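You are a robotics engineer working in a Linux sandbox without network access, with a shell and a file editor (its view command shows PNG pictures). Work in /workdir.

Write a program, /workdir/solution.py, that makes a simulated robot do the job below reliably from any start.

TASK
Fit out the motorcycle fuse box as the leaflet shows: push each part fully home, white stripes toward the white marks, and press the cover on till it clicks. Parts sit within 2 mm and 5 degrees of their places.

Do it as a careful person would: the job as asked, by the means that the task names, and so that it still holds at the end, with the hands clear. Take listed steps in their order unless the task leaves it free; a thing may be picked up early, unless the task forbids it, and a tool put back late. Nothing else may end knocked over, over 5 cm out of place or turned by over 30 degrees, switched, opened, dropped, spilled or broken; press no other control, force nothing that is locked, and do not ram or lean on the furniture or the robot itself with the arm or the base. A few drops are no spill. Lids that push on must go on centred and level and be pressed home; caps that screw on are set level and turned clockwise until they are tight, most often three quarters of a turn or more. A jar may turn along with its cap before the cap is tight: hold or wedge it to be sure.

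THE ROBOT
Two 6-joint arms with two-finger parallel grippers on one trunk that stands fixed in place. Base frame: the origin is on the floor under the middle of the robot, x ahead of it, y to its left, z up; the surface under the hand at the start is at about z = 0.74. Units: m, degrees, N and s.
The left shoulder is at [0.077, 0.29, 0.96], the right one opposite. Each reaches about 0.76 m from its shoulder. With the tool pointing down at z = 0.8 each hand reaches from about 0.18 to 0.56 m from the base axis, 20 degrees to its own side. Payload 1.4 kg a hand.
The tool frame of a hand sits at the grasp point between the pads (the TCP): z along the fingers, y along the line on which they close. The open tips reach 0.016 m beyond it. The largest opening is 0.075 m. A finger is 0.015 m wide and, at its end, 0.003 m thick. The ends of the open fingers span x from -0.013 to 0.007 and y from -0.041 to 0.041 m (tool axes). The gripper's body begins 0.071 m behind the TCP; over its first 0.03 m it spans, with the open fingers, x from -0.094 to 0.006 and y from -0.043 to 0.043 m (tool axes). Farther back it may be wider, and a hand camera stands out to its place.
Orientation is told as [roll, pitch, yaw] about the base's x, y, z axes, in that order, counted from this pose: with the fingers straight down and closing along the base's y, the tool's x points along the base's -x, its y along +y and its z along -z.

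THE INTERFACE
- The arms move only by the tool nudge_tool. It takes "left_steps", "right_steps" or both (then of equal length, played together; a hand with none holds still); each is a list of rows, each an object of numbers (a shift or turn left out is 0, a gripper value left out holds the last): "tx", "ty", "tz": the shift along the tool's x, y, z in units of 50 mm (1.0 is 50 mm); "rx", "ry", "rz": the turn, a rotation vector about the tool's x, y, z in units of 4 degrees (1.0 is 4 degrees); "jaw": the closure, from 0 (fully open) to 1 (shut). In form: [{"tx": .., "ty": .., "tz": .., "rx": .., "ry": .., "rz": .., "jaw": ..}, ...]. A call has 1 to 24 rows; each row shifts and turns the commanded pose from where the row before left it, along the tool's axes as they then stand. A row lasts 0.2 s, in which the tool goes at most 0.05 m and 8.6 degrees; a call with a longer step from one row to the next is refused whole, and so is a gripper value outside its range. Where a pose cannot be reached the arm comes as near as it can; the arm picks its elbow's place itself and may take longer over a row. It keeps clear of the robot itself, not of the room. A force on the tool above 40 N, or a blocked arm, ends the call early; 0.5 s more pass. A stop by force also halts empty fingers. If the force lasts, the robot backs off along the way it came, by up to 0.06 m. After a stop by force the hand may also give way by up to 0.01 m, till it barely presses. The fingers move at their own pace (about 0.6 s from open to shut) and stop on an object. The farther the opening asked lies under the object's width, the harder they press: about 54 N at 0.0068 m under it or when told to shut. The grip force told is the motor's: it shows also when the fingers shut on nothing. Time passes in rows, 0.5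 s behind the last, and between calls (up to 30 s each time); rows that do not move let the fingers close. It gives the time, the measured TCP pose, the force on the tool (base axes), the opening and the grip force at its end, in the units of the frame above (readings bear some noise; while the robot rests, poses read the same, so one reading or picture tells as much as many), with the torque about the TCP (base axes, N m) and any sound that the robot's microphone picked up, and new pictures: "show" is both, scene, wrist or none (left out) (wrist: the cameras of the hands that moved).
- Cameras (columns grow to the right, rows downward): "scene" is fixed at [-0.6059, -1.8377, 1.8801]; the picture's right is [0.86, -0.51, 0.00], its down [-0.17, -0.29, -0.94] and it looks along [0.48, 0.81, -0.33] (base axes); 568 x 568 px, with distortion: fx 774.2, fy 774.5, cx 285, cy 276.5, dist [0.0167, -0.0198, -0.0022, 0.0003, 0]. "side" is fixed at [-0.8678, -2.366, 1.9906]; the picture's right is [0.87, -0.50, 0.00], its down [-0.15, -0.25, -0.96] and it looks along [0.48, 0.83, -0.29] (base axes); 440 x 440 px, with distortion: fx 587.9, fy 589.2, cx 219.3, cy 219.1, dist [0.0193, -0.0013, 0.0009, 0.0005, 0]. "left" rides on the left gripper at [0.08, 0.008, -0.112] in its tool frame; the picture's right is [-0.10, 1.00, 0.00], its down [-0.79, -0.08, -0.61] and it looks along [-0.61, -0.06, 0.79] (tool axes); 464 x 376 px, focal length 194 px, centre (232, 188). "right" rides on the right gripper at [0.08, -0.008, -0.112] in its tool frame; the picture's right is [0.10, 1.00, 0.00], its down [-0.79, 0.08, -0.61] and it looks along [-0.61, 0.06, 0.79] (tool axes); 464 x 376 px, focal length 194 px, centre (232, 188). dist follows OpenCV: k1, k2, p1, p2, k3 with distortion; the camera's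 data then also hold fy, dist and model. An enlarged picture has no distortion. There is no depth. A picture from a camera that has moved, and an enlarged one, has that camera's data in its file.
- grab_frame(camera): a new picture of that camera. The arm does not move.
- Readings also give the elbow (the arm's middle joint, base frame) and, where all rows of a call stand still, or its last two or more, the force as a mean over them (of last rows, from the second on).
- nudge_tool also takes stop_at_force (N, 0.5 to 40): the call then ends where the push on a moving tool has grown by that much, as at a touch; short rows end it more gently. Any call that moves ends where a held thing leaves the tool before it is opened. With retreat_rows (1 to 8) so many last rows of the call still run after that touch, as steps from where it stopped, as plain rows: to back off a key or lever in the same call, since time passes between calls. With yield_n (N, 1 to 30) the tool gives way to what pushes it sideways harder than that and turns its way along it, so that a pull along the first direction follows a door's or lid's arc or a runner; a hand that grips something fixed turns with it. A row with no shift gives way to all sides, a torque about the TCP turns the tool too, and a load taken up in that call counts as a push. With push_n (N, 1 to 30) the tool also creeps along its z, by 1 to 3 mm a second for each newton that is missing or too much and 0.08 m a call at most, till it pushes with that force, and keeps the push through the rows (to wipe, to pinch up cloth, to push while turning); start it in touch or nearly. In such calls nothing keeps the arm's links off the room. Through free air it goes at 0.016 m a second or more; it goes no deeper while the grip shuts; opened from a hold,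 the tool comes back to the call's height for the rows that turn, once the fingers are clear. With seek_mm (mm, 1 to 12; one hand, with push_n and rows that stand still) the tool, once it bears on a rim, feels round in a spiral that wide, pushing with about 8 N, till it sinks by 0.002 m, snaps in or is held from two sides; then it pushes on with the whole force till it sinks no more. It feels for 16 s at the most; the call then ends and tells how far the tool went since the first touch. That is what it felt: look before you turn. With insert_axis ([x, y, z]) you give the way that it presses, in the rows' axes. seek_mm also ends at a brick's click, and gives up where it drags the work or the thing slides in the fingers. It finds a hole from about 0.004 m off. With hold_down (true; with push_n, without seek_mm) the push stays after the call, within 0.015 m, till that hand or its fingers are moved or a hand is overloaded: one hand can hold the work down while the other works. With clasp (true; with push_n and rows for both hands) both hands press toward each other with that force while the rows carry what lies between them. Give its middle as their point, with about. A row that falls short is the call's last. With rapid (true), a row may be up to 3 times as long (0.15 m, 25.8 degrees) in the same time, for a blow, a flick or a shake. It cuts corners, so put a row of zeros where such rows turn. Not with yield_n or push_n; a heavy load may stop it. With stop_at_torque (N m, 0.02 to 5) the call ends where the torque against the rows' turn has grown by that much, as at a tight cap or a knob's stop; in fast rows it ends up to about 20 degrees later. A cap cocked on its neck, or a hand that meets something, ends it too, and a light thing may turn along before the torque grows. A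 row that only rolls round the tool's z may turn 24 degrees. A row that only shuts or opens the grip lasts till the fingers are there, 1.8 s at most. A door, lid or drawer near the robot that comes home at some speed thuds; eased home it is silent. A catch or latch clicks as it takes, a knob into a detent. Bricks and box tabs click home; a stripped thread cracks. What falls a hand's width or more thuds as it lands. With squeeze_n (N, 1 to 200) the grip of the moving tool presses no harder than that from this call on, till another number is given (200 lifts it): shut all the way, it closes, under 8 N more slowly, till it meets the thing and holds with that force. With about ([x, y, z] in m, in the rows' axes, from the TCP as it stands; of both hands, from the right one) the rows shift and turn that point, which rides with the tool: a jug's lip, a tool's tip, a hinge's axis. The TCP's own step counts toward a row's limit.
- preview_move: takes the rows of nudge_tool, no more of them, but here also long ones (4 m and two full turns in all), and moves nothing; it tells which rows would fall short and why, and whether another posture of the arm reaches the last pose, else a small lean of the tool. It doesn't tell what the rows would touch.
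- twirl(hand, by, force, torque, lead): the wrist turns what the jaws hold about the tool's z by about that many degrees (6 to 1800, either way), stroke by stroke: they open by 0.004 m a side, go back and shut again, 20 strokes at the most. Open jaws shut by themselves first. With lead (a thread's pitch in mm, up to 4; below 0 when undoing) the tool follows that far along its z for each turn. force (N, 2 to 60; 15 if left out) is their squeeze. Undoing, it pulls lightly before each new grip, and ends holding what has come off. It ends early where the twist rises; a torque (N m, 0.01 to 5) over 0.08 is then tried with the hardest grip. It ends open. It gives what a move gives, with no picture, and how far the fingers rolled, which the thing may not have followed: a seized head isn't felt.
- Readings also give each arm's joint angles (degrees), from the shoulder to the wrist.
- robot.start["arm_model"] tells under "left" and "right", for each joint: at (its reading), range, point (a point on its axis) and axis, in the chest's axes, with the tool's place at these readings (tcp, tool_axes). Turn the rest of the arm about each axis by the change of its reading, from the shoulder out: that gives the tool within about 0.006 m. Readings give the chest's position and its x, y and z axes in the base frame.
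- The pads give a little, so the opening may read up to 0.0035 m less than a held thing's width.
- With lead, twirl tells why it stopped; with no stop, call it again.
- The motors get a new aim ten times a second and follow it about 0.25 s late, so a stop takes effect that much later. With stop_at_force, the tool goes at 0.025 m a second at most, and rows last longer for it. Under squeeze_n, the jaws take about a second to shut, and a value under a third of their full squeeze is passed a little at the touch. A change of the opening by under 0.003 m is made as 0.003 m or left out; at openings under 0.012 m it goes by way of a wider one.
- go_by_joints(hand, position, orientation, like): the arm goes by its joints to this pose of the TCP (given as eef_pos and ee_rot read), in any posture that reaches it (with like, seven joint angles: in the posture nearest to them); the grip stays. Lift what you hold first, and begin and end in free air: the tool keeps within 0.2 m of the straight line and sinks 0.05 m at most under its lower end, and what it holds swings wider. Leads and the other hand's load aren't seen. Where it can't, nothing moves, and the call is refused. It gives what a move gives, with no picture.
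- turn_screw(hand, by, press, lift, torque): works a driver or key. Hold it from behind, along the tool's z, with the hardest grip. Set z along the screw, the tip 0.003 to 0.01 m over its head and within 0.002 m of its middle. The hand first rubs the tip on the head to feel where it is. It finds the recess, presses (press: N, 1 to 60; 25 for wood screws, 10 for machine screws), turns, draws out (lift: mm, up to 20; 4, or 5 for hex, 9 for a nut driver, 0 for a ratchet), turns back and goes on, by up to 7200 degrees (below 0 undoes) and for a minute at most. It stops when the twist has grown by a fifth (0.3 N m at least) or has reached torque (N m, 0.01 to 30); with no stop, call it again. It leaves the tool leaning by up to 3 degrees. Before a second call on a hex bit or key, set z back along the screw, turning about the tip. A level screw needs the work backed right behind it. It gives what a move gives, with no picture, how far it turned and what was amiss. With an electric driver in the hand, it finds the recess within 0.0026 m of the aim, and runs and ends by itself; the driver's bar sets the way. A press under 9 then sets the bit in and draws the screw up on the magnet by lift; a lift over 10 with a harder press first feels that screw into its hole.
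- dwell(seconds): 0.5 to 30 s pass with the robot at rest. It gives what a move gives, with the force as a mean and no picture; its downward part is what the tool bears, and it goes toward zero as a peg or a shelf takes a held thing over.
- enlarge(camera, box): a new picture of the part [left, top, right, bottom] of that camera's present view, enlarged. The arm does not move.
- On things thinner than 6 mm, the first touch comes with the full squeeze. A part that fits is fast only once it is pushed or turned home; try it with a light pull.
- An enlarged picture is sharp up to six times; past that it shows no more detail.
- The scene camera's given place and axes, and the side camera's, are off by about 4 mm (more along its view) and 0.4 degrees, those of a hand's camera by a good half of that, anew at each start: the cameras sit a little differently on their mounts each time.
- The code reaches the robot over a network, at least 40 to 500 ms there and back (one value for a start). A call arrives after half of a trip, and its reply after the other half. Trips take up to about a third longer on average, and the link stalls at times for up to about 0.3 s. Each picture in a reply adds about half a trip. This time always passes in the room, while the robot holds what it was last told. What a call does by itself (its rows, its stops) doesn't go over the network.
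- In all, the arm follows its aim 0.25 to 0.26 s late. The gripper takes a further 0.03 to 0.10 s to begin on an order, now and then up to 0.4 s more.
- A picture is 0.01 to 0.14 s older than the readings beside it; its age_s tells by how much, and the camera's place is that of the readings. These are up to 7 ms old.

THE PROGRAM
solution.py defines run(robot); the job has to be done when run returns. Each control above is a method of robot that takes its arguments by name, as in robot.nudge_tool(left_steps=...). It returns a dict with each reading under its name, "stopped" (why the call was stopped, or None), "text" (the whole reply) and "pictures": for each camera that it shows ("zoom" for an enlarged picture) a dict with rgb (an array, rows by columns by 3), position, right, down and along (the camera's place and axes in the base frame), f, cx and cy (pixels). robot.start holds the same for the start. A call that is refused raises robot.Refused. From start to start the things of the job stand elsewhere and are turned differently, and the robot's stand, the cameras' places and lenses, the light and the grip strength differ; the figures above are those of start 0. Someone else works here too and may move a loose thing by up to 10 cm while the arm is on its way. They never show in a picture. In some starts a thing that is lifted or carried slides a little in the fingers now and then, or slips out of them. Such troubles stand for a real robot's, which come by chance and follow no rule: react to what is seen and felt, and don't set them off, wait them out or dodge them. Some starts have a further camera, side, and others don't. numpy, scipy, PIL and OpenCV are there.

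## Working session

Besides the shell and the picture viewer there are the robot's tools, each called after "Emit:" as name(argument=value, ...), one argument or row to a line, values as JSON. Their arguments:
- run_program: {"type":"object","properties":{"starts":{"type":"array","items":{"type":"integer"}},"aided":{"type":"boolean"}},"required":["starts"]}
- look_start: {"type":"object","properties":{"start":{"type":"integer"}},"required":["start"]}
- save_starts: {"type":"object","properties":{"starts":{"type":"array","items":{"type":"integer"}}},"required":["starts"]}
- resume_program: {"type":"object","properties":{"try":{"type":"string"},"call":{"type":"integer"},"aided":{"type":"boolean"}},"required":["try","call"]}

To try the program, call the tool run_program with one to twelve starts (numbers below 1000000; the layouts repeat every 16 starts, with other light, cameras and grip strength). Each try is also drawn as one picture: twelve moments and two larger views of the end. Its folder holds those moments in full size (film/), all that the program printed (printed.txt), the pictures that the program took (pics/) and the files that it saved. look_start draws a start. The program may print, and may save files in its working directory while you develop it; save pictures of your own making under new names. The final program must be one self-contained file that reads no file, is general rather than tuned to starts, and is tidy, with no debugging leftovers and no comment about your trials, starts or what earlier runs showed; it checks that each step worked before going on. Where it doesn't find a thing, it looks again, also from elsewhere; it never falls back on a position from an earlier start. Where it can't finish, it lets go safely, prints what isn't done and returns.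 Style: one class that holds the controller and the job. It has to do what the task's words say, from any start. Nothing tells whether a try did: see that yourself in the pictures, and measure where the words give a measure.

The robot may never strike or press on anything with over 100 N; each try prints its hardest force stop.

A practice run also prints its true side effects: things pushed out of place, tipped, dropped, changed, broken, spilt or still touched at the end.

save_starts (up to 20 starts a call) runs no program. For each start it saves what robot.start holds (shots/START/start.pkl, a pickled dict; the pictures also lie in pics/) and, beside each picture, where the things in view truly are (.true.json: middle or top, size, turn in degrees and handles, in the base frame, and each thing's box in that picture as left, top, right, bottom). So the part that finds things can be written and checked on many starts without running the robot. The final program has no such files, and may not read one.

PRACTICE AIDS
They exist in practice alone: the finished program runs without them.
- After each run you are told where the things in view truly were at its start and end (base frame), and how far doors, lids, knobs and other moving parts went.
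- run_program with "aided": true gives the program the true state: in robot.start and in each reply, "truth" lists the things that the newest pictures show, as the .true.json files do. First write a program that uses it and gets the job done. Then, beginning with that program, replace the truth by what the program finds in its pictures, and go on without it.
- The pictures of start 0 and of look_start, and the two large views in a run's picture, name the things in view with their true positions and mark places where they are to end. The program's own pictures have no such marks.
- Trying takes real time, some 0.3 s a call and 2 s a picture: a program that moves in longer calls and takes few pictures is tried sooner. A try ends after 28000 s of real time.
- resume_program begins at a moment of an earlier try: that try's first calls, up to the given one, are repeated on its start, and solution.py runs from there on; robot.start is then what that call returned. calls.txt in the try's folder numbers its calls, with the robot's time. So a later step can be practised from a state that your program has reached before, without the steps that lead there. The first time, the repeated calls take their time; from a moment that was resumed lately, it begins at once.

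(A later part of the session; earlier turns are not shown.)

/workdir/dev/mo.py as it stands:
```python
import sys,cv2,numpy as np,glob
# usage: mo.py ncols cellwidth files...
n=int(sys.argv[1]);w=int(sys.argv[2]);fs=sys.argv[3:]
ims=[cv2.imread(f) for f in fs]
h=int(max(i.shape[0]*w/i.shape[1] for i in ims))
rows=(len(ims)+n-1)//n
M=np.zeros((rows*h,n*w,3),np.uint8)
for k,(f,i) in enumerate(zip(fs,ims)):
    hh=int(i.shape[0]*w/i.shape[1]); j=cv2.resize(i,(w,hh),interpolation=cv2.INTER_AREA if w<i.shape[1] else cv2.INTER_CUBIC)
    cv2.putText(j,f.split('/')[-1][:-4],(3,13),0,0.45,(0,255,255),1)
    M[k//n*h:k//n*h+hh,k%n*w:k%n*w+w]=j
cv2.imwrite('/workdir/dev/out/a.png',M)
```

```bash
cd /workdir; cat src/a_math.py src/b_arm.py src/e_edge.py
```

```text
import contextlib
import functools
import itertools
from types import SimpleNamespace as Record

import cv2
import numpy as np
from scipy.spatial import ConvexHull
from scipy.spatial.transform import Rotation

MM = 0.001
DEG = np.pi / 180
EX, EY, EZ = np.eye(3)


# ---------------------------------------------------------------- poses

def turn(vector):
    """Rotation matrix of a rotation vector."""
    return cv2.Rodrigues(np.asarray(vector, float))[0]


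def turn_of(matrix):
    """Rotation vector of a rotation matrix or pose."""
    return Rotation.from_matrix(matrix[:3, :3]).as_rotvec()


def pose(rotation=None, position=None):
    out = np.eye(4)
    if rotation is not None:
        out[:3, :3] = rotation
    if position is not None:
        out[:3, 3] = position
    return out


def inverse(m):
    return pose(m[:3, :3].T, -m[:3, :3].T @ m[:3, 3])


def apply(m, points):
    return np.asarray(points) @ m[:3, :3].T + m[:3, 3]


def shifted(m, shift):
    return pose(m[:3, :3], m[:3, 3] + shift)


def nudged(m, twist):
    """The pose shifted by twist[:3] and turned about its own origin by twist[3:]."""
    return pose(turn(twist[3:]) @ m[:3, :3], m[:3, 3] + twist[:3])


def twist_to(a, b):
    """The twist with which nudged(a, twist) is b."""
    return np.r_[b[:3, 3] - a[:3, 3], turn_of(b[:3, :3] @ a[:3, :3].T)]


def apart(a, b):
    """Distance and angle between two poses."""
    twist = twist_to(a, b)
    return np.linalg.norm(twist[:3]), np.linalg.norm(twist[3:])


def unit(vector):
    vector = np.asarray(vector, float)
    return vector / (np.linalg.norm(vector, axis=-1, keepdims=True) + 1e-12)


def frame(y_axis, z_axis):
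    """Rotation matrix with these y and z axes."""
    z_axis = unit(z_axis)
    x_axis = unit(np.cross(y_axis, z_axis))
    return np.array([x_axis, np.cross(z_axis, x_axis), z_axis]).T



# ---------------------------------------------------------------- the arms

SIDES = {"left": 1, "right": -1}
LIMITS = np.array([[-148, -88, -58, -88, -88, -118], [148, 118, 85, 88, 88, 118]]) * DEG
LINKS = [((0, 0, 0), EZ), ((0.02, 0, 0), EY), ((0, 0, 0.264), EY), ((0.245, 0, 0.06), EY),
         ((0.074, 0, 0), EZ), ((0, 0, 0), EX)]
FLANGE = pose(np.array([[0, 0, 1], [0, 1, 0], [-1, 0, 0]]), (0.1663, 0, -0.044))
FINGERS_DOWN = np.diag([-1.0, 1.0, -1.0])
PARKED = np.array([35, 5, 5, 70, 0, 0]) * DEG
STOPS = LIMITS + np.array([[-1.7, -1.7, -14, -1.7, -1.7, -1.7], [1.7] * 6]) * DEG
SLACK = np.array([0.16, 0.35, 0.12, 0.58, 0.56, 0.54]) * DEG        # how far a link trails its command
GIVE = np.array([0.28, 0.2, 0.2, 1.5, 4.5, 3.0]) * DEG              # how far a link yields to 1 N m
PLAY = np.array([0.13, 0.08, 0.02, 0.05, 0.05, 0.05]) * DEG         # how far a link trails its motor

# How large an arm's errors may be: the shift and turn of its base, its joints' zeros, the shift and turn of its tool.
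ARM_DOUBTS = np.r_[np.full(3, 25 * MM), np.array([0.15, 0.15, 0.1, 3, 0.8, 0.8, 3, 2, 2]) * DEG,
                   np.full(3, 1.5 * MM), np.full(3, 0.25 * DEG)]


def shoulder(side):
    return np.array([0.06, 0.3 * side, 0.96])


def arm_chain(side, joints):
    """The tool's pose, and a point and the direction of each joint's axis."""
    rotation, point, points, axes = np.eye(3), shoulder(side), [], []
    for (offset, axis), angle in zip(LINKS, joints):
        point = point + rotation @ offset
        points.append(point)
        axes.append(rotation @ axis)
        rotation = rotation @ turn(axis * angle)
    return pose(rotation, point) @ FLANGE, np.array(points), np.array(axes)


def arm_pose(side, joints):
    return arm_chain(side, joints)[0]


def arm_joints(side, poses):
    """Joint angles, elbow up, for one tool pose or a stack of them; not-a-number where the arm is too short."""
    x, y, z, place = (np.moveaxis(poses[..., :3, k], -1, 0) for k in range(4))
    wrist = ((place - 0.1663 * z - 0.044 * x).T - shoulder(side)).T
    swing = np.arctan2(wrist[1], wrist[0])
    cos, sin = np.cos(swing), np.sin(swing)
    pitch = np.arctan2(-z[2], cos * z[0] + sin * z[1])
    yaw = np.arcsin(np.clip(cos * z[1] - sin * z[0], -1, 1))
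    normal = np.array([cos * np.sin(pitch), sin * np.sin(pitch), np.cos(pitch)])
    roll = np.arctan2((normal * y).sum(axis=0), -(normal * x).sum(axis=0))
    out = np.hypot(wrist[0], wrist[1]) - 0.02 - 0.074 * np.cos(pitch)
    up = wrist[2] + 0.074 * np.sin(pitch)
    upper, fore = 0.264, np.hypot(0.245, 0.06)
    bend = (out ** 2 + up ** 2 - upper ** 2 - fore ** 2) / (2 * upper * fore)
    bend = np.where(np.abs(bend) <= 1, np.arccos(np.clip(bend, -1, 1)), np.nan)
    lean = np.arctan2(out, up) - np.arctan2(fore * np.sin(bend), upper + fore * np.cos(bend))
    elbow = bend - np.arctan2(0.245, 0.06)
    return np.stack([swing, lean, elbow, pitch - lean - elbow, yaw, roll], axis=-1)


def read_pose(reading, name):
    angles = Rotation.from_euler("xyz", reading[name + "_ee_rot"], degrees=True)
    return pose(angles.as_matrix() @ FINGERS_DOWN, reading[name + "_eef_pos"])


def camera_pose(picture):
    axes = np.array([picture["right"], picture["down"], picture["along"]]).T
    return pose(Rotation.from_matrix(axes).as_matrix(), picture["position"])


def rows_between(a, b):
    """The row of nudge_tool that takes the commanded pose from a to b."""
    step = inverse(a) @ b
    values = np.r_[step[:3, 3] / 0.05, turn_of(step) / (4 * DEG)]
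    return dict(zip(("tx", "ty", "tz", "rx", "ry", "rz"), map(float, values)))


def jaw_for(opening):
    return float(np.clip(1 - opening / 0.075, 0, 1))

# ---------------------------------------------------------------- fitting shapes to pictures

def project(view, points):
    """Pixel places (array indices) and depths of points given in the frame of view.camera."""
    local = (points - view.camera[:3, 3]) @ view.camera[:3, :3]
    depth = np.maximum(local[..., 2], 1e-3)
    return local[..., :2] / depth[..., None] * view.f + view.centre - 0.5, local[..., 2]


def sight(view, pixels):
    """Directions of the rays through pixels."""
    flat = (np.asarray(pixels, float) + 0.5 - view.centre) / view.f
    return unit(np.concatenate([flat, np.ones_like(flat[..., :1])], -1) @ view.camera[:3, :3].T)


def inside(view, pixels, margin=2):
    height, width = view.rgb.shape[:2]
    return ((pixels >= margin) & (pixels <= np.array([width, height]) - 1 - margin)).all(axis=-1)


def sample(image, pixels):
    pixels = pixels.astype(np.float32)
    return cv2.remap(image, pixels[..., 0], pixels[..., 1], cv2.INTER_LINEAR, borderMode=cv2.BORDER_REPLICATE)


def outline(body, place, view, spacing):
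    """Points along the visible outlines of a shape's painted pieces, with their outward normals."""
    eye = apply(inverse(place), view.camera[:3, 3])
    all_pixels, all_depths = project(view, apply(place, body.points))
    starts, ends, owners, first = [], [], [], 0
    for index, part in enumerate(body.pieces):
        own = slice(first, first + len(part.points))
        first = own.stop
        if part.paint and all_depths[own].min() > 0.015:
            hull = own.start + cv2.convexHull(all_pixels[own].astype(np.float32), returnPoints=False)[:, 0]
            starts.append(hull)
            ends.append(np.r_[hull[1:], hull[0]])
            owners.append(np.full(len(hull), index))
    if not starts:
        return None
    starts, ends, owners = map(np.concatenate, (starts, ends, owners))
    along = all_pixels[ends] - all_pixels[starts]
    lengths = np.linalg.norm(along, axis=1)
    counts = np.minimum(np.ceil((lengths - 1.5) / spacing), 80).clip(0).astype(int)
    side = np.repeat(np.arange(len(counts)), counts)
    share = ((np.arange(len(side)) - np.repeat(np.cumsum(counts) - counts, counts) + 0.5) / counts[side])[:, None]
    local = body.points[starts[side]] * (1 - share) + body.points[ends[side]] * share
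    normals = unit(along[side][:, ::-1] * [1, -1])
    owners, weights = owners[side], np.minimum(lengths[side] / counts[side] / spacing, 1.0)
    pixels, depths = project(view, apply(place, local))
    keep = inside(view, pixels)
    if not keep.any():
        return None
    local, normals, owners, weights, pixels, depths = (
        a[keep] for a in (local, normals, owners, weights, pixels, depths))
    paints = np.array([p.paint or "" for p in body.pieces])[owners]
    # An outline shows only where the ray just outside it is free and meets no like-painted piece behind.
    ranges = np.linalg.norm(local - eye, axis=1)[:, None]

    def beside(step):
        return view.camera[:3, 3] + sight(view, pixels + step * normals) * ranges

    enter, leave = ray_spans(body, eye, apply(inverse(place), beside(1)))
    alike = paints[:, None] == np.array([p.paint or "" for p in body.solids])
    keep = ~((enter < leave) & (leave > 0) & (alike | (enter < 1 - 0.8 * MM / ranges))).any(axis=1)
    for step in (-3, 3):
        keep &= ~hidden_by(view.blockers, view.camera[:3, 3], beside(step))
    if not keep.any():
        return None
    return Record(local=local[keep], pixels=pixels[keep], normals=normals[keep], weights=weights[keep],
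                  paints=paints[keep], owners=owners[keep])


def edge_strength(paints, step, level):
    """How well colour steps (inside minus outside) suit the outlines of pieces with these paints."""
    strength = np.zeros(step.shape[:-1], np.float32)
    for paint in set(paints):
        own = paints == paint
        contrast = CONTRAST.get(paint)
        if contrast is None:
            grey = step[own].mean(axis=-1)
            strength[own] = np.sqrt(grey ** 2 + 3 * ((step[own] - grey[..., None]) ** 2).sum(axis=-1))
        else:
            strength[own] = (step[own] @ contrast).max(axis=-1)
    return strength / (level + 25)


def find_edges(view, line, reach):
    """For each outline point, the offset in pixels to the best edge along its normal, and its strength."""
    offsets = np.arange(-reach - 2, reach + 3)
    tangents = line.normals[:, ::-1] * [1, -1]
    track = line.pixels[:, None] + offsets[:, None] * line.normals[:, None]
    colours = sum(sample(view.rgb, track + t * tangents[:, None]) for t in (-1.2, 0, 1.2)) / 3
    step = colours[:, :-2] - colours[:, 2:]
    strength = edge_strength(line.paints, step, colours.mean(axis=(1, 2))[:, None])
    middle = strength[:, 1:-1]
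    peak = (middle >= strength[:, :-2]) & (middle > strength[:, 2:]) & (middle > 0)
    merit = np.where(peak, np.sqrt(middle.clip(0, 0.3)) * np.exp(-0.5 * (offsets[2:-2] / (0.8 * reach)) ** 2), 0)
    rows, best = np.arange(len(merit)), merit.argmax(axis=1)
    left, top, right = (strength[rows, best + k] for k in range(3))
    fine = 0.5 * (left - right) / np.minimum(left - 2 * top + right, -1e-6)
    return offsets[2:-2][best] + fine.clip(-0.5, 0.5), np.where(merit[rows, best] > 0, top, 0)


def pixel_slopes(view, line, place):
    """How far each outline point moves along its normal, in pixels, for a twist of the shape."""
    points = apply(place, line.local)
    local = (points - view.camera[:3, 3]) @ view.camera[:3, :3]
    push = np.c_[line.normals, -(line.normals * local[:, :2]).sum(axis=1) / local[:, 2]] * view.f / local[:, 2:]
    push = push @ view.camera[:3, :3].T
    return np.c_[push, np.cross(points - place[:3, 3], push)]


def belief(shift, tilt, axes=None):
    """Information matrix of a pose known to within these spreads (mm, degrees) along the given axes."""
    spreads = np.r_[np.ones(3) * shift * MM, np.ones(3) * tilt * DEG]
    axes = np.kron(np.eye(2), np.eye(3) if axes is None else axes[:3, :3])
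    return axes @ np.diag(spreads ** -2.0) @ axes.T


def fit_edges(body, place, views, prior, expected=None, reaches=(6, 4, 3, 2), spacing=5):
    """Refines a pose so that the shape's outlines lie on edges. Gives the pose, its information and support."""
    expected = place if expected is None else expected
    result = Record(pose=place, info=prior, support=0.0, count=0.0, by_paint={})
    for reach in reaches:
        slopes, offsets, strengths, weights, paints = [], [], [], [], []
        for view in views:
            line = outline(body, place, view, spacing)
            if line is not None:
                offset, strength = find_edges(view, line, reach)
                slopes.append(pixel_slopes(view, line, place))
                offsets.append(offset)
                strengths.append(strength)
                weights.append(line.weights)
                paints.append(line.paints)
        if not slopes:
            return result
        slopes, offsets, strengths, weights, paints = map(
            np.concatenate, (slopes, offsets, strengths, weights, paints))
        clear = (strengths.clip(0, 0.12) / 0.12) ** 2
        pull, twist = twist_to(place, expected), np.zeros(6)
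        for scale in np.geomspace(0.7 * reach, max(0.6, 0.25 * reach), 5):
            trust = weights * clear / (1 + ((offsets - slopes @ twist) / scale) ** 2) ** 2
            info = prior + (slopes.T * trust) @ slopes
            twist = np.linalg.solve(info, slopes.T @ (trust * offsets) + prior @ pull)
        place = nudged(place, twist)
        hits = weights * np.sqrt(clear) * np.exp(-0.5 * (offsets - slopes @ twist) ** 2)
        result = Record(pose=place, info=info, support=hits.sum() / weights.sum(), count=weights.sum(),
                        by_paint={p: (hits[paints == p].sum(), weights[paints == p].sum()) for p in set(paints)})
    return result


def evidence(fit):
    """Outline that a fit explains counts for it, and outline that it does not find against it."""
    return sum((hits - 0.45 * count) * (0.3 if paint == "can" else 1) for paint, (hits, count) in fit.by_paint.items())


def edge_maps(view, paint, shrink):
    """Strength of this paint's outline at each pixel of the shrunk picture, for eight outward directions."""
    if (paint, shrink) not in view.cache:
        small = cv2.resize(view.rgb, None, fx=1 / shrink, fy=1 / shrink, interpolation=cv2.INTER_AREA)
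        small = cv2.GaussianBlur(small, (0, 0), 0.6)
        level = cv2.blur(small.mean(axis=2), (7, 7))
        dx, dy = (cv2.Sobel(small, -1, a, 1 - a, scale=0.25) for a in (1, 0))
        maps = np.array([edge_strength(np.array([paint]), -(np.cos(a) * dx + np.sin(a) * dy)[None], level)[0]
                         for a in np.arange(12) * np.pi / 6])
        across = np.abs(np.roll(maps, 3, axis=0))
        maps = ((maps - 0.6 * across).clip(0, 0.2) / 0.2).astype(np.float32)
        view.cache[paint, shrink] = np.array([cv2.GaussianBlur(m, (0, 0), 0.8) for m in maps])
    return view.cache[paint, shrink]


def slide_search(body, place, view, radius, shrink):
    """Slides a shape across the line of sight by up to radius pixels. Gives the best score and pose."""
    line = outline(body, place, view, 2.5 * shrink)
    if line is None:
        return 0.0, place
    span = int(np.ceil(radius / shrink))
    cells = np.round((line.pixels + 0.5) / shrink - 0.5).astype(int)
    ways = np.round(np.arctan2(line.normals[:, 1], line.normals[:, 0]) * 6 / np.pi).astype(int) % 12
    total = np.zeros((2 * span + 1, 2 * span + 1), np.float32)
    for paint in set(line.paints):
        if (paint, shrink, span) not in view.cache:
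            view.cache[paint, shrink, span] = np.pad(edge_maps(view, paint, shrink),
                                                     ((0, 0), (span, span + 1), (span, span + 1)))
        maps = view.cache[paint, shrink, span]
        for i in np.flatnonzero(line.paints == paint):
            u, v = cells[i]
            total += line.weights[i] * maps[ways[i], v:v + 2 * span + 1, u:u + 2 * span + 1]
    steps = np.arange(-span, span + 1)
    total *= 1 - 0.1 * (steps[:, None] ** 2 + steps ** 2) / span ** 2
    v, u = np.unravel_index(total.argmax(), total.shape)
    pivot = apply(place, line.local).mean(axis=0)
    pixel = project(view, pivot)[0]
    before, after = sight(view, pixel), sight(view, pixel + shrink * np.array([u - span, v - span]))
    shift = (after - before) * np.linalg.norm(pivot - view.camera[:3, 3])
    return total[v, u] / (line.weights.sum() + 5), shifted(place, shift)



def convincing(part, fit):
    return fit.count > 25 and fit.support > (0.45 if part.kind in ("flasher", "cover") else 0.55)
```

```bash
cd /workdir; cat dev/st.py dev/snaps.py; cat dev/t36.py; python3 dev/snaps.py runs/033* | cut -c1-200
```

```text
import sys,os,glob,pickle,time
sys.path.insert(0,'/workdir/dev')
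exec(''.join(open(f).read() for f in sorted(glob.glob('/workdir/src/*.py'))))
os.chdir('/workdir/dev/out'); exec(open('/workdir/dev/dbg.py').read()); os.chdir('/workdir')
class Fake:
    start=None; Refused=KeyError
    def preview_move(s,**k): return {'text':''}
def load(d,n): return restore(Fake(),glob.glob('/workdir/runs/%s*/state_%04d.pkl'%(d,n))[0])
import sys,re
for d in sys.argv[1:]:
    out=[]; cur=None; last=''
    for l in open(d+'/trace.txt'):
        if l.startswith('## call'): name=l.split()[3][:4]
        if l.startswith('> insert'): kind='i'; F=[]
        if l.startswith('> touch'): kind='p'; F=[]
        m=re.match(r'  bear (\d+) \[(\S+) (\S+) (\S+)\]',l)
        if m and m[1]!='2': F.append(m[4])
        if 'passed its limit' in l and l.startswith('  call') and 'F' in dir(): F.append('X')
        if l.startswith('> seat'): out.append('%s:%s%s%s'%(name,kind,'/'.join(F[-2:]),'*' if 'snap' in l or 'click' in l else '?' if 'HOME' in l else ''))
    print(d[5:],*out)
from mock import *
for s in map(int,sys.argv[1:]):
    c=world(s); out=[]
    for p in sorted(filter(c.shut_in,c.parts),key=lambda p:p.pose[0,3]):
        o=p.name[:4]+str((p.pose[:2,3]*100).round().astype(int)); t=time.time()
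        for k in range(3):
            m=c.plan_move(p,c.table_holds(p))
            if m: o+=' M%.1f(%.1f)'%(m.cost,m.pick.cost); p.pose=m.place; break
            d=c.best_drag(p)
            if not d: o+=' NONE'; break
            o+=' D%.0f %s%s p%d'%(d.cost,d.hand.name[0],(d.shift[:2]*100).round().astype(int),np.degrees(np.arccos(-d.touch[2,2]))); p.pose=shifted(p.pose,d.shift)
        out.append(o+' %ds'%(time.time()-t))
    print(s,*out,sep=' | ',flush=True)
033_start100 diod:i18/21* star:i19/26* fan:i18/19* flas:i20/24* red:i26/26* gree:i25/27* blue:i27/32* oran:i26/27* yell:i27/30* purp:i17/21* cove:i19/21 cove:p39/X cove:p39/X cove:p38/X cove:i21/21 co
033_start101 igni:i17/21* diod:i16/13* star:i23/25* ligh:i21/24* fan:i19/20* flas:i23/23* red:i28/28* gree:i16/19* blue:i23/20* oran:i18/21* yell:i21/22* purp:i27/27* cove:i19/21 cove:p38/X*
033_start102 igni:i16/22* diod:i24/22* star:i22/24* ligh:i20/20* red:i19/26* gree:i26/27* blue:i29/31* oran:i20/23* yell:i25/28* purp:i28/X* cove:i15*
033_start103 igni:i21/24* diod:i18/17* star:i21/23* ligh:i17/21* fan:i17/19* flas:i18/20* red:i27/30* gree:i23/22* blue:i27/X* oran:i20/21* yell:i21/24* purp:i22/23* cove:i17/23*
033_start105 igni:i26/34* diod:i24/22* star:i18/19* ligh:i22/25* fan:i28/31 fan:p34/X fan:p33/X fan:p38/X fan:i18/20* flas:i23/23* red:i28/X* gree:i27/27* blue:i27/31* oran:i21/25* yell:i26/26* purp:i
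033_start106 igni:i20/26* diod:i14/18* star:i18/20* ligh:i17/21* fan:i18/18* flas:i18/21* red:i23/21* gree:i22/21* blue:i25/26* oran:i22/22* yell:i17/19* purp:i22/23* cove:i19/23 cove:p23/26*
033_start107 igni:i27/32* diod:i22/24* star:i19/21* ligh:i19/19* fan:i17/23* flas:i16/19* red:i27/32* gree:i25/27* blue:i15/19* oran:i26/31* yell:i22/23* purp:i25/26* cove:i15/22*
033_start109 igni:i22/25* diod:i27/31* star:i18/18* ligh:i19/20* fan:i18/21* flas:i20/26* red:i27/31* gree:i18/22* blue:i23/23* oran:i22/22* yell:i16/19* purp:i27/31* cove:i15*
033_start111 igni:i16/24* diod:i26/26* star:i18/23* ligh:i18/21* fan:i19/21* flas:i17/19* red:i28/32* gree:i27/32* blue:i27/31* oran:i24/X* oran:i26/31* yell:i27/30* purp:i25/26* cove:i20/22 cove:p16*
033_start97 igni:i16/20* diod:i24/22* star:i18/20* ligh:i26/28* fan:i18/19* flas:i19/21* red:i25/24* gree:i20/22* blue:i23/23* oran:i25/27* yell:i19/23* purp:i24/23* cove:i11/18*
033_start98 igni:i18/15* diod:i26/26* star:i22/26* ligh:i36/X* fan:i17/21* flas:i18/20* red:i27/26* gree:i27/31* blue:i27/31* oran:i26/X* yell:i25/X* purp:i23/25* cove:i16/23 cove:p34/X cove:p34/X cov
033_start99 igni:i20/21* diod:i14/15* star:i20/21* ligh:i24/24* fan:i22/24* flas:i22/24* red:i27/29* gree:i23/23* blue:i19/17* oran:i25/26* yell:i20/23* purp:i23/21* cove:i18/21*
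```

```bash
cd /workdir; awk '/^## call 140/,/^## call 164/' runs/033_start100/trace.txt | cut -c1-170 | head; grep -n 'find ignition' runs/033_start100/trace.txt | head -3 | cut -c1-170; cat src/c_shape.py
```

```text
## call 140 ignition module t=229 cpu=29
> drag @145 ignition module
!! TROUBLE @145 ignition module it is out of reach bring_out/drag
  d023 find ignition module [688 -265] s0.89 e79 s0.74 e54 s0.46 e0 n180 up [0.8 0 0.5] z2 True 9s
> drag @151 ignition module
!! TROUBLE @151 ignition module it is out of reach bring_out/drag
  d024 find ignition module [687 -258] s0.99 e83 s0.73 e52 s0.54 e15 n156 up [0.8 0 0.5] z0 True 9s
> drag @157 ignition module
!! TROUBLE @157 ignition module it is out of reach bring_out/drag
  d025 find ignition module [696 -262] s0.88 e81 s0.48 e5 s0.37 e-15 n190 up [0.9 0 0.5] z1 True 3s
20:  d020 find ignition module [690 -265] s0.92 e83 s0.76 e56 s0.46 e2 n176 up [0.8 0 0.5] z1 True 11s
26:  d023 find ignition module [688 -265] s0.89 e79 s0.74 e54 s0.46 e0 n180 up [0.8 0 0.5] z2 True 9s
29:  d024 find ignition module [687 -258] s0.99 e83 s0.73 e52 s0.54 e15 n156 up [0.8 0 0.5] z0 True 9s

# ---------------------------------------------------------------- shapes, made of convex pieces

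def piece(points, paint=None):
    """A convex solid, or a flat patch, from its corners in mm. Only painted pieces are looked for."""
    points = np.unique(np.round(np.array(points, float), 6), axis=0) * MM
    planes = None
    if np.ptp(points, axis=0).min() > 1e-6:
        planes = np.unique(np.round(ConvexHull(points).equations, 7), axis=0)
    return Record(points=points, planes=planes, paint=paint)


def block(xs, ys, zs, paint=None, bevel=0.0):
    """A block between these bounds in mm, with bevelled edges."""
    points = []
    for ends in itertools.product((0, 1), repeat=3):
        corner = np.array([bounds[end] for bounds, end in zip((xs, ys, zs), ends)], float)
        inward = bevel * (1 - 2 * np.array(ends))
        points += [corner + inward * (1 - axis) for axis in np.eye(3)]
    return piece(points, paint)


def around(middle, size):
    return middle - size / 2, middle + size / 2


def drum(rings, paint=None, middle=(0, 0), sides=40):
    """A solid of revolution about z from its (radius, height) rings in mm."""
    angles = np.arange(sides) * 2 * np.pi / sides
    return piece([(middle[0] + r * np.cos(a), middle[1] + r * np.sin(a), z)
                  for r, z in rings for a in angles], paint)


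def shape(pieces, slants=()):
    """A rigid thing. Slants are the normals of its large faces that lie askew."""
    solids = [p for p in pieces if p.planes is not None]
    corners = np.vstack([p.points for p in solids])
    middle = (corners.min(axis=0) + corners.max(axis=0)) / 2
    return Record(pieces=pieces, solids=solids, points=np.vstack([p.points for p in pieces]),
                  planes=np.vstack([p.planes for p in solids]), corners=corners,
                  first_planes=np.cumsum([0] + [len(p.planes) for p in solids[:-1]]),
                  first_corners=np.cumsum([0] + [len(p.points) for p in solids[:-1]]),
                  axes=unit([EX, EY, EZ, *slants]), middle=middle,
                  radius=np.linalg.norm(corners - middle, axis=1).max())


def gaps(a, place_a, b, place_b):
    """For each solid of shape a (rows) and of shape b (columns), a distance that they are at least apart."""
    axes_a, axes_b = a.axes @ place_a[:3, :3].T, b.axes @ place_b[:3, :3].T
    u, v = axes_a[:4, None], axes_b[:4]
    across = (u[..., [1, 2, 0]] * v[..., [2, 0, 1]] - u[..., [2, 0, 1]] * v[..., [1, 2, 0]]).reshape(-1, 3)
    lengths = np.sqrt((across ** 2).sum(axis=1))
    axes = np.vstack([axes_a, axes_b, across[lengths > 0.05] / lengths[lengths > 0.05, None]])
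    spans = []
    for body, place in ((a, place_a), (b, place_b)):
        along = apply(place, body.corners) @ axes.T
        spans.append([edge.reduceat(along, body.first_corners) for edge in (np.minimum, np.maximum)])
    (low_a, high_a), (low_b, high_b) = spans
    return np.maximum(low_a[:, None] - high_b, low_b - high_a[:, None]).max(axis=2)


def room(body, place, things):
    """How far each solid of a shape is at least from the (shape, pose) pairs, up to 0.1 m."""
    least, middle = np.full(len(body.solids), 0.1), apply(place, body.middle)
    for other, other_place in things:
        if np.linalg.norm(apply(other_place, other.middle) - middle) < body.radius + other.radius + 0.03:
            least = np.minimum(least, gaps(body, place, other, other_place).min(axis=1))
    return least


def ray_spans(body, eye, points):
    """Where rays from the eye (0) through the points (1) enter and leave each solid of a shape."""
    start = body.planes[:, :3] @ eye + body.planes[:, 3]
    slope = (points - eye) @ body.planes[:, :3].T
    slope[np.abs(slope) < 1e-12] = 1e-12
    meet = -start / slope
    enter = np.maximum.reduceat(np.where(slope < 0, meet, -9.0), body.first_planes, axis=1)
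    leave = np.minimum.reduceat(np.where(slope > 0, meet, 9.0), body.first_planes, axis=1)
    return enter, leave


def hidden_by(things, eye, points):
    """Which points are hidden from the eye by any of the (shape, pose) pairs."""
    hidden, near = np.zeros(len(points), bool), 0.03 / np.linalg.norm(points - eye, axis=1)[:, None]
    for body, place in things:
        back = inverse(place)
        enter, leave = ray_spans(body, apply(back, eye), apply(back, points))
        hidden |= ((enter < leave) & (enter < 0.998) & (enter > near)).any(axis=1)
    return hidden
```

```bash
cd /workdir; python3 dev/snaps.py runs/033_start{100,105,98} | sed 's/.*purp/purp/' | cut -c1-400; awk '/^## call .* cover t=/,/^## end/' runs/033_start98/trace.txt | grep -v -E '^  (settle|d[0-9]+ (place_o|examine))' | cut -c1-130 | head -90
```

```text
purp:i17/21* cove:i19/21 cove:p39/X cove:p39/X cove:p38/X cove:i21/21 cove:p14*
purp:i17/17* cove:i17/22*
purp:i23/25* cove:i16/23 cove:p34/X cove:p34/X cove:p35/X cove:i19/22 cove:p11/22*
## call 1439 cover t=2356 cpu=252
> pick_up @1441 cover right c[-1 0 0] z[0 -0.2 -1] a155 p[ 0  5 21] 1.5 [371 -139 747]
  d351 track s0.98 n168 [0 1.6 -0.4 -0.2 0.4 0]
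  d352 track s0.99 n147 [-0.1 0 -0.4 0 -0.1 0]
  d353 shut at [0.3 1.1 0.7 0 -0.1 0.2] [0 0 1] 34.8
  d354 check_g s0.99 n86 [1.1 0 1 -0.4 2.3 -0.1]
> put_aside @1456 right
> lay_down @1456 right [360 0 750]
  d355 find cover [361 1] s0.94 e52 s0.22 e-24 n108 up [0 0 1] z-2 True 0s
> pick_up @1470 cover right c[-1 0 0] z[0 -0.2 -1] a155 p[ 0  5 21] 1.5 [361 0 746]
  d356 track s0.98 n171 [1.3 -1.8 -0.3 0.2 0.6 -0.4]
  d357 track s0.99 n144 [0 0.1 -0.1 0 0.1 0.3]
  d358 shut at [0.3 -0.7 -0.9 0 0.1 0.3] [-2 -1 1] 34.8
  d359 check_g s0.99 n79 [0.1 0.1 1.3 -0.5 -0.4 -0.4]
> insert @1483 right c[-1 0 0] z[0 -0.3 -1] a250 p[ 0  5 18] 1.4 [16 69 -48 64 14 107]
  over [6.6 -3 32.4 2.1 0.7 0.5]
  over [0.9 1.7 11.1 -1.6 -0.4 -1.3]
  over [-0.1 -0.4 9 -0.3 0.4 0]
  over [-0.4 2.8 5.1 -2.2 1 0.4]
  bear 14 [0 -1 13] [-0.4 2 3.5 -1.6 -3.8]
  bear 18 [-3 -1 16] [0.4 0.2 1.7 -1.8 -3.9]
  bear 22 [-3 -1 23] [-0.3 -0.3 -0.6 -2.1 -4.2]
  bear 2 [-4 -1 0] [0.8 0.7 4.6 -2 -3.8]
  over [0.4 1.7 5.1 -2.9 1.1 0.4]
  over [0.4 0.8 3.7 -2 -0.2 0.5]
> seat cover not home []
> touch_down @1517 right cover [25 59 -35 42 -1 3]
  d372 track s0.74 n210 [-0.1 2.7 2.4 0 0.7 0.2]
  d373 track s0.92 n213 [-0.7 2.5 -2 -0.6 -0.3 -0.3]
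  bear 14 [-1 -1 14] None
  bear 18 [-5 -2 16] None
  bear 22 [-3 -1 24] None
  bear 26 [-3 -1 26] None
  bear 30 [-3 -1 27] None
  bear 34 [-4 -2 34] None
  call 1539 row 6 (right hand): the force on the tool passed its limit at 41 N (the readings are from after the stop); the command
  bear 2 [1 0 -1] None
  over [0.8 4 3.3 -1.4 0.6 0.8]
> seat cover not home []
> touch_down @1542 right cover [20 60 -36 47 1 -1]
  d375 track s0.86 n184 [-0.9 3 0.4 -1 0 -0.2]
  d376 track s0.89 n194 [0.6 -1.4 0.4 -0.3 -0.3 -0.3]
  bear 14 [-5 -2 14] None
  bear 18 [-3 -1 21] None
  bear 22 [-2 0 23] None
  bear 26 [-3 0 25] None
  bear 30 [-3 -1 27] None
  bear 34 [-4 -1 34] None
  call 1561 row 4 (right hand): the force on the tool passed its limit at 42 N (the readings are from after the stop); the command
  bear 2 [-1 0 4] None
  over [-0.2 2.4 5.2 -1.6 0.5 0.6]
> seat cover not home []
> touch_down @1564 right cover [29 61 -38 39 0 1]
  d378 track s0.84 n172 [0.7 -0.1 1 0 1.5 -0.2]
  d379 track s0.95 n161 [-0.9 1.3 -0.4 -0.3 0.1 0]
  bear 14 [-4 -2 15] None
  bear 18 [-5 -3 19] None
  bear 22 [-3 -1 24] None
  bear 26 [-3 -2 26] None
  bear 30 [-3 -1 27] None
  bear 34 [-5 -3 35] None
  call 1580 row 5 (right hand): the force on the tool passed its limit at 42 N (the readings are from after the stop); the command
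  bear 2 [0 0 -1] None
  over [0.5 3.7 4.3 -0.8 -0.6 0.6]
> seat cover not home []
> pick_up @1583 cover right c[-1 0 0] z[0 -0.3 -1] a237 p[ 0 72 15] 2.2 [551 -57 778]
  d381 track s1.00 n122 [-1 2.5 -0.4 -0.8 0 -0.4]
  d382 track s1.00 n122 [0.5 0.2 0.1 -0.3 0 0]
  d383 shut at [0.2 -0.2 0.8 0 0 -0.1] [0 0 1] 34.8
  d384 check_g s0.95 n101 [0.1 -3.1 0.8 -0.7 0.1 0.4]
> insert @1595 right c[-1 0 0] z[0 -0.3 -1] a305 p[ 1 69 13] 1.4 [9 65 -37 60 15 100]
  over [-1.8 -2.6 27.9 0.4 1.8 1.2]
  over [0.2 4.2 10.9 0.2 -1.7 -0.5]
  over [3 1.3 12.2 -0.4 -1.1 -0.3]
  over [1.3 0.1 9.7 -0.8 -0.6 -0.5]
  over [1.5 0.1 9.7 -0.8 -0.9 -0.5]
  over [1.2 0 10.7 0 -0.9 0.5]
  over [2.6 0.6 8.9 1.1 -0.4 0.2]
  over [-1.5 1.3 8.6 -0.6 -0.4 -0.2]
  over [-0.8 0.8 10.5 -0.8 0.1 -0.6]
  over [-0.5 -1.8 8.4 -0.5 -0.4 -1.1]
  over [1 -0.4 10.4 -0.4 -1.3 -0.7]
  over [-1.6 0.8 12.3 0 -0.3 0.7]
  over [0.4 0.6 5.6 0.5 -0.4 0.6]
  bear 14 [-1 0 13] [-1.3 -1 -1.6 0.3 0.5]
  bear 18 [-1 -1 19] [-1.6 -1.5 -3.5 0 0.4]
  bear 22 [1 0 22] [-4.4 -1.9 -7.2 -0.4 0.4]
  bear 2 [0 0 0] [-0.8 -1.4 0.3 0.4 0.5]
  over [0.2 -0.6 2.7 0.5 -0.5 0.5]
  over [0.2 -0.3 2.1 0.1 -0.7 0.4]
```

```bash
cd /workdir; awk '/^## call .* orange fuse t=1/,/^## call .* purple fuse/' runs/033_start98/trace.txt | grep -E '^(  bear|  call|> ins|  over)' | cut -c1-110 | tail -42; awk '/^## call .* fan relay t=/,/^## call .* flasher t=[0-9][0-9][0-9][0-9]/' runs/033_start105/trace.txt | grep -E '^(  bear|  call|> |  over|!!)' | cut -c1-130 | head -50
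```

```text
> insert @1120 right c[0 -1 0] z[-0.6 0 -0.8] a72 p[ 6  1 20] 0.9 [26 50 -10 18 -15 23]
  over [2.2 -4 29.2 0.5 0 -0.4]
  over [0.8 1.6 9 0.1 -0.5 0.2]
  over [1.2 -0.1 9.1 -0.3 -0.7 0.1]
  over [1.8 0 10.4 -0.5 -1.2 1.4]
  over [0.9 -1.4 9.2 0.6 0 -1]
  over [1 0.1 10.1 0.3 0.1 -1.1]
  over [1.1 0.1 6.5 -0.1 -0.5 -1.4]
  bear 14 [-4 -1 15] [0.2 0.2 5.6 -0.8 0.7]
  bear 18 [-4 -2 17] [-0.3 0 4.6 -0.6 0.8]
  bear 22 [-6 -2 24] [-1.7 -1.1 1.5 -0.1 1.4]
  bear 26 [-6 -2 26] [-3 -1.8 -0.3 0.3 1.7]
  call 1162 row 5 (right hand): the force on the tool passed its limit at 40 N (the readings are from after th
  bear 2 [2 1 -17] [1.8 0.6 5.5 -1.7 1.6]
  over [-0.1 0.2 0.7 -0.4 0 -0.3]
  bear 11 [-3 1 11] None
  bear 11 [-1 -1 11] None
  bear 11 [1 -1 8] None
  bear 0 [3 -1 1] None
> insert @1256 right c[0 -1 0] z[-0.5 0 -0.9] a61 p[ 7 -2 22] 1.2 [23 53 -18 30 -11 22]
  over [2.3 -1 21.3 0.2 -0.1 0.1]
  over [1.2 1.1 9.6 0 -0.4 -0.3]
  over [0.8 0 10.2 -0.1 -0.2 -0.4]
  over [1.5 -0.1 5.9 -0.2 -0.7 -0.6]
  bear 14 [-3 -1 16] [0.4 -1.2 4.4 -0.8 0.7]
  bear 18 [-5 -2 19] [-0.3 -1.5 2.9 -0.4 0.8]
  bear 22 [-4 -1 24] [-1.9 -2.3 0.2 -0.2 1]
  bear 26 [-4 -1 25] [-3.5 -2.9 -1.4 0.6 1.6]
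  call 1284 row 4 (right hand): the force on the tool passed its limit at 40 N (the readings are from after th
  bear 2 [1 1 2] [0.2 -1.9 0.2 -1.3 1.1]
  over [0.3 0 0.1 -0.2 -0.5 -0.1]
> pick_up @559 fan relay right c[1 0 0] z[0 0.6 -0.8] a451 p[ 0 -2 17] 2.9 [558 -507 753]
> insert @574 right c[1 0 0] z[0 0.6 -0.8] a478 p[-2 -1 16] 2.1 [7 67 -28 44 41 98]
  over [-1.4 0.7 30.6 -1.7 -0.5 -0.4]
  over [0.6 0.6 12.5 1 -1.3 0.1]
  over [4.4 2.7 10.7 2.9 -1.6 0.4]
  over [-0.2 -0.3 9.1 -0.6 -1.1 -0.3]
  over [-2.9 0.1 10 0 0.5 -0.1]
  over [-1.7 -1.1 12 0.3 0.5 -0.5]
  over [-1.9 -0.7 10.8 4.5 0.7 -0.7]
  over [0.2 0.4 8.8 -1.9 -1.1 0.6]
  over [-3.9 1.2 10.2 0.8 0.8 -0.2]
  over [-0.9 1.1 11.8 -0.3 -0.1 -0.1]
  over [0.4 -0.3 12.3 0.1 -0.1 -0.7]
  over [0.7 -0.4 8.6 1.6 -0.9 0.5]
  bear 14 [0 -2 14] [1 -1.5 3.8 1.6 -0.8]
  bear 18 [-1 -1 19] [0.6 -2.3 1.7 1.6 -0.6]
  bear 22 [-3 -1 20] [1.2 -3.4 0.4 1.4 -0.1]
  bear 26 [-1 -1 26] [-1.5 -4.9 -4.3 1.2 0]
  bear 30 [-2 -1 28] [-2.2 -5.2 -6.9 1.1 0.4]
  call 650 row 7 (right hand): the arm was blocked (hand on something outside); the commanded pose is now the measured one  [-2 -2
  bear 2 [0 0 -1] [5.8 22.6 72.5 20.2 -3.1]
  over [4.9 22.8 71.1 20.5 -2.7 1.8]
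!! TROUBLE @653 fan relay it does not go down fit/carry_on/insert
> insert @654 right c[1 0 0] z[0 0.7 -0.8] a482 p[-2 -1 16] 2.7 [6 71 -36 52 43 97]
  over [-3.6 0.8 27.3 1.2 2.3 -0.5]
  over [-2.2 0.9 10 0.7 0.8 0.2]
  over [-4 -0.4 9.9 0.5 0.8 -0.2]
  over [-1.5 0.8 10.3 -0.2 -0.1 -0.2]
  over [-0.9 0.7 11.7 -0.3 -0.2 -0.2]
  over [-0.5 -0.5 11.7 -0.1 -0.4 -0.4]
  over [-0.3 0.3 8.3 1.2 0 -0.2]
  bear 14 [-2 -1 14] [-0.2 -0.7 2.9 1.2 0.1]
  bear 18 [-3 -1 18] [-0.1 -1.6 1.6 1.1 0.1]
  bear 22 [0 -1 22] [-1.3 -1.3 -0.8 1.3 0.2]
  bear 26 [-2 -1 26] [-2.5 -1.9 -2.9 1.2 0.9]
  bear 30 [2 0 28] [-5.1 -2.9 -7.6 1.1 1.3]
  bear 34 [1 0 31] [-5.1 -4.8 -10 0.8 1.4]
  call 706 row 4 (right hand): the arm was blocked (hand on something outside); the commanded pose is now the measured one  [-1 -1
  bear 2 [-1 -2 3] [-0.5 1 4.6 4.1 -0.1]
  over [-0.3 -0.2 4.4 4.3 -0.1 -0.5]
  over [0.1 -1.4 3.8 1.2 -0.3 -0.7]
> seat fan relay not home []
> touch_down @713 right fan relay [22 57 -32 41 1 4]
  bear 14 [-4 -2 13] None
  bear 18 [-2 -1 20] None
  bear 22 [-3 -1 22] None
  bear 26 [-3 -1 26] None
  bear 30 [-2 -1 26] None
  bear 34 [-3 -1 34] None
  call 731 row 4 (right hand): the force on the tool passed its limit at 42 N (the readings are from after the stop); the commande
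```

```bash
cd /workdir; awk '/^## call .* fan relay t=/,/^## call .* flasher t=[0-9][0-9][0-9][0-9]/' runs/033_start105/trace.txt | grep -E '^(  d[0-9]|> |!!)' | grep -v place_o | cut -c1-130 | head -50;  awk '/^> insert @654/,/^> touch_down @713/' runs/033_start105/trace.txt | grep '^  d' | tail -4
```

```text
> pick_up @559 fan relay right c[1 0 0] z[0 0.6 -0.8] a451 p[ 0 -2 17] 2.9 [558 -507 753]
  d131 track s0.95 n160 [-0.4 -1.7 1.9 -0.2 -0.3 0]
  d132 track s0.79 n154 [0.3 1.3 0 -0.1 -0.1 0.3]
  d133 shut at [-0.1 1.4 0.1 1 -0.3 -0.6] [-6 2 8] 27.1
  d134 check_g s0.90 n153 [1.3 1.2 -0.4 -0.1 0.1 -1.7]
> insert @574 right c[1 0 0] z[0 0.6 -0.8] a478 p[-2 -1 16] 2.1 [7 67 -28 44 41 98]
!! TROUBLE @653 fan relay it does not go down fit/carry_on/insert
  d161 check_g s0.57 n129 [-0.6 1.7 0.6 -1.3 -0.8 -0.5]
> insert @654 right c[1 0 0] z[0 0.7 -0.8] a482 p[-2 -1 16] 2.7 [6 71 -36 52 43 97]
> seat fan relay not home []
> touch_down @713 right fan relay [22 57 -32 41 1 4]
  d180 track s0.64 n186 [4.5 1.7 -5.2 0 2 -1.4]
  d181 track s0.65 n210 [-1.1 0 0.8 0.4 0.1 0]
> seat fan relay not home []
> touch_down @734 right fan relay [22 59 -36 43 0 4]
  d183 track s0.64 n199 [1.9 0.2 0.5 -0.8 0.7 -0.6]
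  d184 track s0.64 n206 [-1.6 0.1 -0.1 0 0 -0.2]
> seat fan relay not home []
> touch_down @755 right fan relay [22 59 -36 43 0 4]
  d186 track s0.65 n199 [1.7 0.5 0.3 -1.9 0.6 -1.3]
  d187 track s0.65 n207 [-1.3 -0.2 0.1 0 -0.1 0]
> seat fan relay not home []
> pick_up @775 fan relay right c[0 1 0] z[0.6 0 -0.8] a236 p[-3  0 25] 1.0 [563 -123 774]
  d189 track s0.76 n209 [-0.4 -0.1 4.6 -0.6 -1.8 -0.1]
  d190 track s0.78 n208 [-0.2 0.3 -1 -0.1 -0.2 0.1]
  d191 shut at [0.1 -0.8 -0.6 0 -0.1 -0.2] [-1 0 1] 27.1
  d192 check_g s0.77 n222 [0.7 2.1 -1.5 0.3 0.4 -0.2]
> insert @790 right c[0 1 0] z[0.6 0 -0.8] a225 p[-4 -2 26] 0.7 [24 49 -9 18 -11 18]
> seat fan relay HOME ['heard: snap']
  d176 place_o s0.82 n123 [-0.1 -1.2 -0.5 0.1 1 0.2]
  d177 place_o s0.65 n85 [0.4 -0.6 0 -0.1 -0.7 -0.8]
  d178 place_o s0.69 n117 [0 -1.6 3.9 0.6 -0.5 -0.5]
  d179 place_o s0.80 n150 [0.6 -0.4 -0.3 1.7 0.1 -0.4]
```

```bash
cd /workdir/runs/033_start105; python3 ../../dev/mo.py 3 420 d176* d177* d178* d179* d181* d187*
```

```text
(no output)
```

View /workdir/dev/out/a.png

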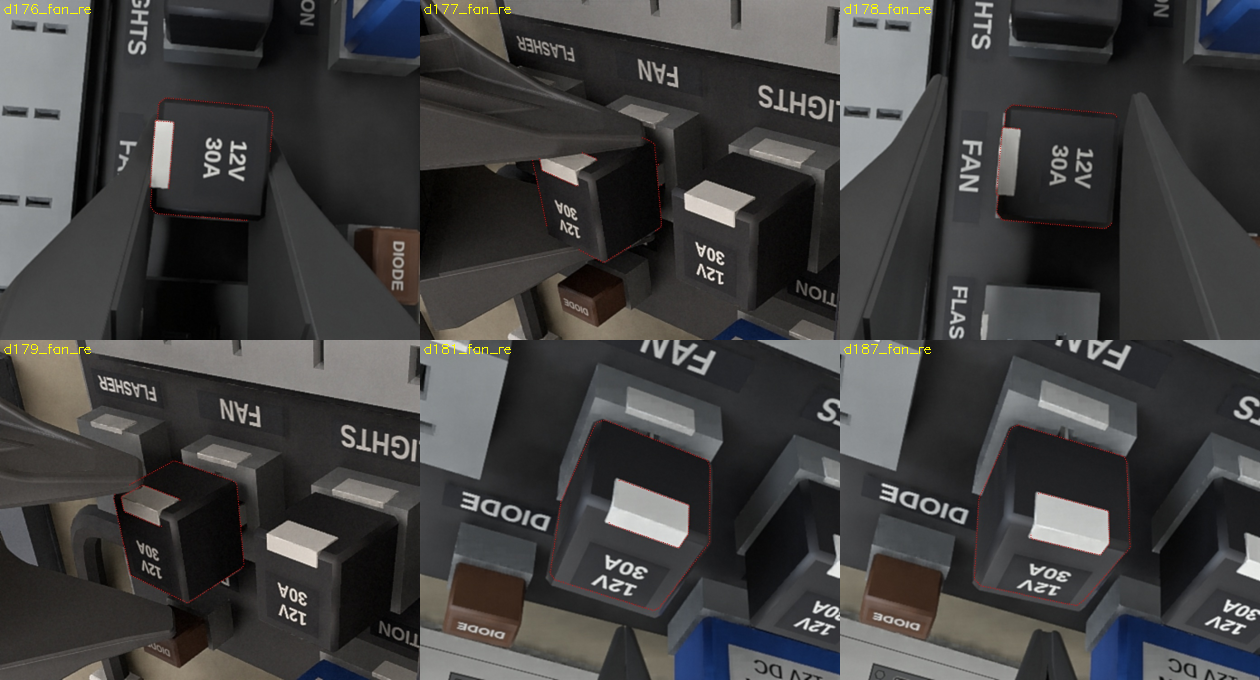

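```bash
cd /workdir; grep -B14 -A8 '^!! TROUBLE @884' runs/033_start101/trace.txt | cut -c1-210; echo; tail -22 runs/033_start105/trace.txt | cut -c1-150; echo;  grep -B8 -A8 '^!! TROUBLE @465' runs/033_start107/trace.txt | cut -c1-170
```

```text
  d201 check_g s0.63 n66 [0.3 0 0.7 -4.1 0.1 1.6]
  d202 track s0.60 n72 [1.5 0.2 1.2 -1.3 0.7 0.9]
  d203 track s0.57 n70 [-0.9 0.1 0.2 -1.1 -1 0]
  settle [0.4 0.7 -1] [0.6 -0.1 -0.5]
  settle [0.6 -0.1 0]
  d204 shut at [0.2 0.6 -0.1 0.2 0.4 0] [0 0 0] 3.4
  d205 check_g s0.43 n55 [0.2 1 -1.6 -19.6 -2.3 -1.6]
  d206 check_g s0.54 n70 [-0.3 1 -2 30.4 2.3 7.2]
  d207 check_g s0.50 n37 [0.7 1.5 0.8 3.2 -1.2 0.7]
  d208 check_g s0.62 n66 [0.5 1 8.5 -41 55 -0.2]
> hand_over @876 left c[0 1 0] z[0.8 0 0.6] a67 p[-12   0  -5] -> c[0 -1 0] z[-0.2 0 -1] a41 p[ 2  0 24] 3.5
  d209 check_g s0.54 n80 [0.9 1.5 -3.5 -0.9 1.3 -0.9]
  d210 check_g s0.88 n76 [-0.6 0.8 -2.5 17.6 -8.3 16.9]
  call 884 row 19 (right hand): the force on the tool passed its limit at 47 N (the readings are from after the stop); the commanded pose is now the measured one  [-2 0 2] 16.3
!! TROUBLE @884 blue fuse stopped in row 19 (right hand): the force on the tool passed its limit at 47 N (the readings are from after the stop); the commanded pose is now the measured one fit/carry_on/hand_over
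  d211 check_g s0.86 n76 [-0.2 -0.4 -0.1 0.2 0.1 0]
> hand_over @886 left c[0 1 0] z[0.5 0 0.9] a40 p[-10   2 -10] -> c[0 -1 0] z[-0.4 0 -0.9] a34 p[ 4  0 24] 3.3
  d212 check_g s0.81 n75 [1.1 -0.9 0.3 0.1 -0.3 -0.2]
  d213 track s0.81 n90 [3.1 -3.5 2.1 -0.6 -0.9 -0.1]
  d214 track s0.83 n99 [-0.8 0.9 -0.4 -0.8 0.1 -0.2]
  settle [-0.4 -0.5 0.5]
  settle [-0.4 -0.5 0.5]
  d215 shut at [-0.2 -0.5 0.5 0.1 0 0] [-1 -1 1] 4.3

  d367 place_o s0.93 n135 [-0.2 0.4 -1 1.1 -0.2 -0.4]
  over [-2.7 -1 10.6 -1.2 0.8 -0.1]
  settle [-2.6 -0.8 0.1]R [-3.2 -2.3 -0.8] [3.2 1.6 0.6] [1.1 0.7 -2.3] [-0.8 0 -0.2] [-0.8 0 0.4]
  d368 place_o s0.83 n133 [0.9 -0.4 -0.2 1.1 0 0.4]
  d369 place_o s0.90 n137 [-0.1 -0.3 0.1 -1.5 0.7 -0.5]
  over [-0.1 -0.5 10.9 0.6 0.9 0.5]
  d370 place_o s0.93 n129 [2.1 1 0.6 -0.3 -0.2 -0.2]
  d371 place_o s0.94 n136 [-0.2 0.1 0.8 -0.1 -0.6 0]
  over [0.2 -0.7 3 0.4 0.4 0.4]
  bear 14 [0 0 14] [-1.6 -2.5 -1.8 0.4 0.6]
  bear 18 [-2 -1 17] [-1 -2.1 -1.5 0.4 0.7]
  call 1482  ['heard: snap'] [0 -1 22] 34.7
  bear 22 [0 -1 22] [-2.3 -2.1 -4 0.4 0.9]
  bear 2 [3 1 5] [-1.1 -1.4 -1.3 0.6 0.7]
  d372 place_o s0.95 n162 [0.1 -0.1 0.5 -0.1 -0.4 0.2]
  d373 place_o s0.94 n158 [0.2 -0.2 0.4 0.2 0.4 0.1]
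  over [0.2 -0.2 0.9 0 -0.1 0.2]
> seat cover HOME ['heard: snap']
!! TROUBLE @1496 None there is no free way park/travel
!! TROUBLE @1505 None there is no free way park/travel
!! TROUBLE @1513 None there is no free way park/travel
## end t=2097 cpu=185

  d087 track s0.95 n204 [-0.3 -4.3 1.9 -0.2 0.1 -0.4]
  d088 track s0.96 n188 [1.2 1.2 0.1 -0.1 -0.1 0.2]
  settle [-0.3 -1 5.3] [-2 -0.4 0.1] [0.3 -0.3 -1.3]
  d089 shut at [0.1 1.3 0.4 -0.1 -0.1 0.2] [-2 1 5] 27.0
  d090 check_g s0.89 n135 [1.3 -0.8 0.7 -0.2 0 0.1]
> hand_over @458 right c[1 0 0] z[0 1 0] a549 p[ 2  0 16] -> c[0 1 0] z[0.5 0 -0.9] a117 p[-2  0 32] 1.8
  d091 check_g s0.88 n134 [0 3.5 -0.1 0.1 0 -0.1]
  d092 track s0.52 n137 [0.4 -2.3 0.7 -0.4 -0.7 0.5]
!! TROUBLE @465 start relay the part is not where it was fit/carry_on/hand_over/track
  d093 check_g s0.89 n135 [0.4 -0.8 -0.6 0.1 0.1 -0.1]
> hand_over @466 right c[1 0 0] z[0 1 0] a523 p[ 0 -2 15] -> c[0 1 0] z[0.6 0 -0.8] a114 p[-4  0 31] 1.9
  d094 check_g s0.88 n135 [0.1 0.6 -0.1 0 0 0.1]
  d095 track s0.67 n134 [2.6 -0.9 -0.8 -0.4 -0.1 0.3]
  d096 track s0.71 n141 [-1 -0.8 -0.1 0.1 -0.2 -0.2]
  settle [-0.6 0 1.1] [-0.5 0.1 1] [-0.1 -0.2 0.1]
  settle [-0.2 -0.2 0.3]
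  d097 shut at [-0.3 -0.3 -0.1 -0.1 -0.2 0.1] [-1 1 1] 27.0
```

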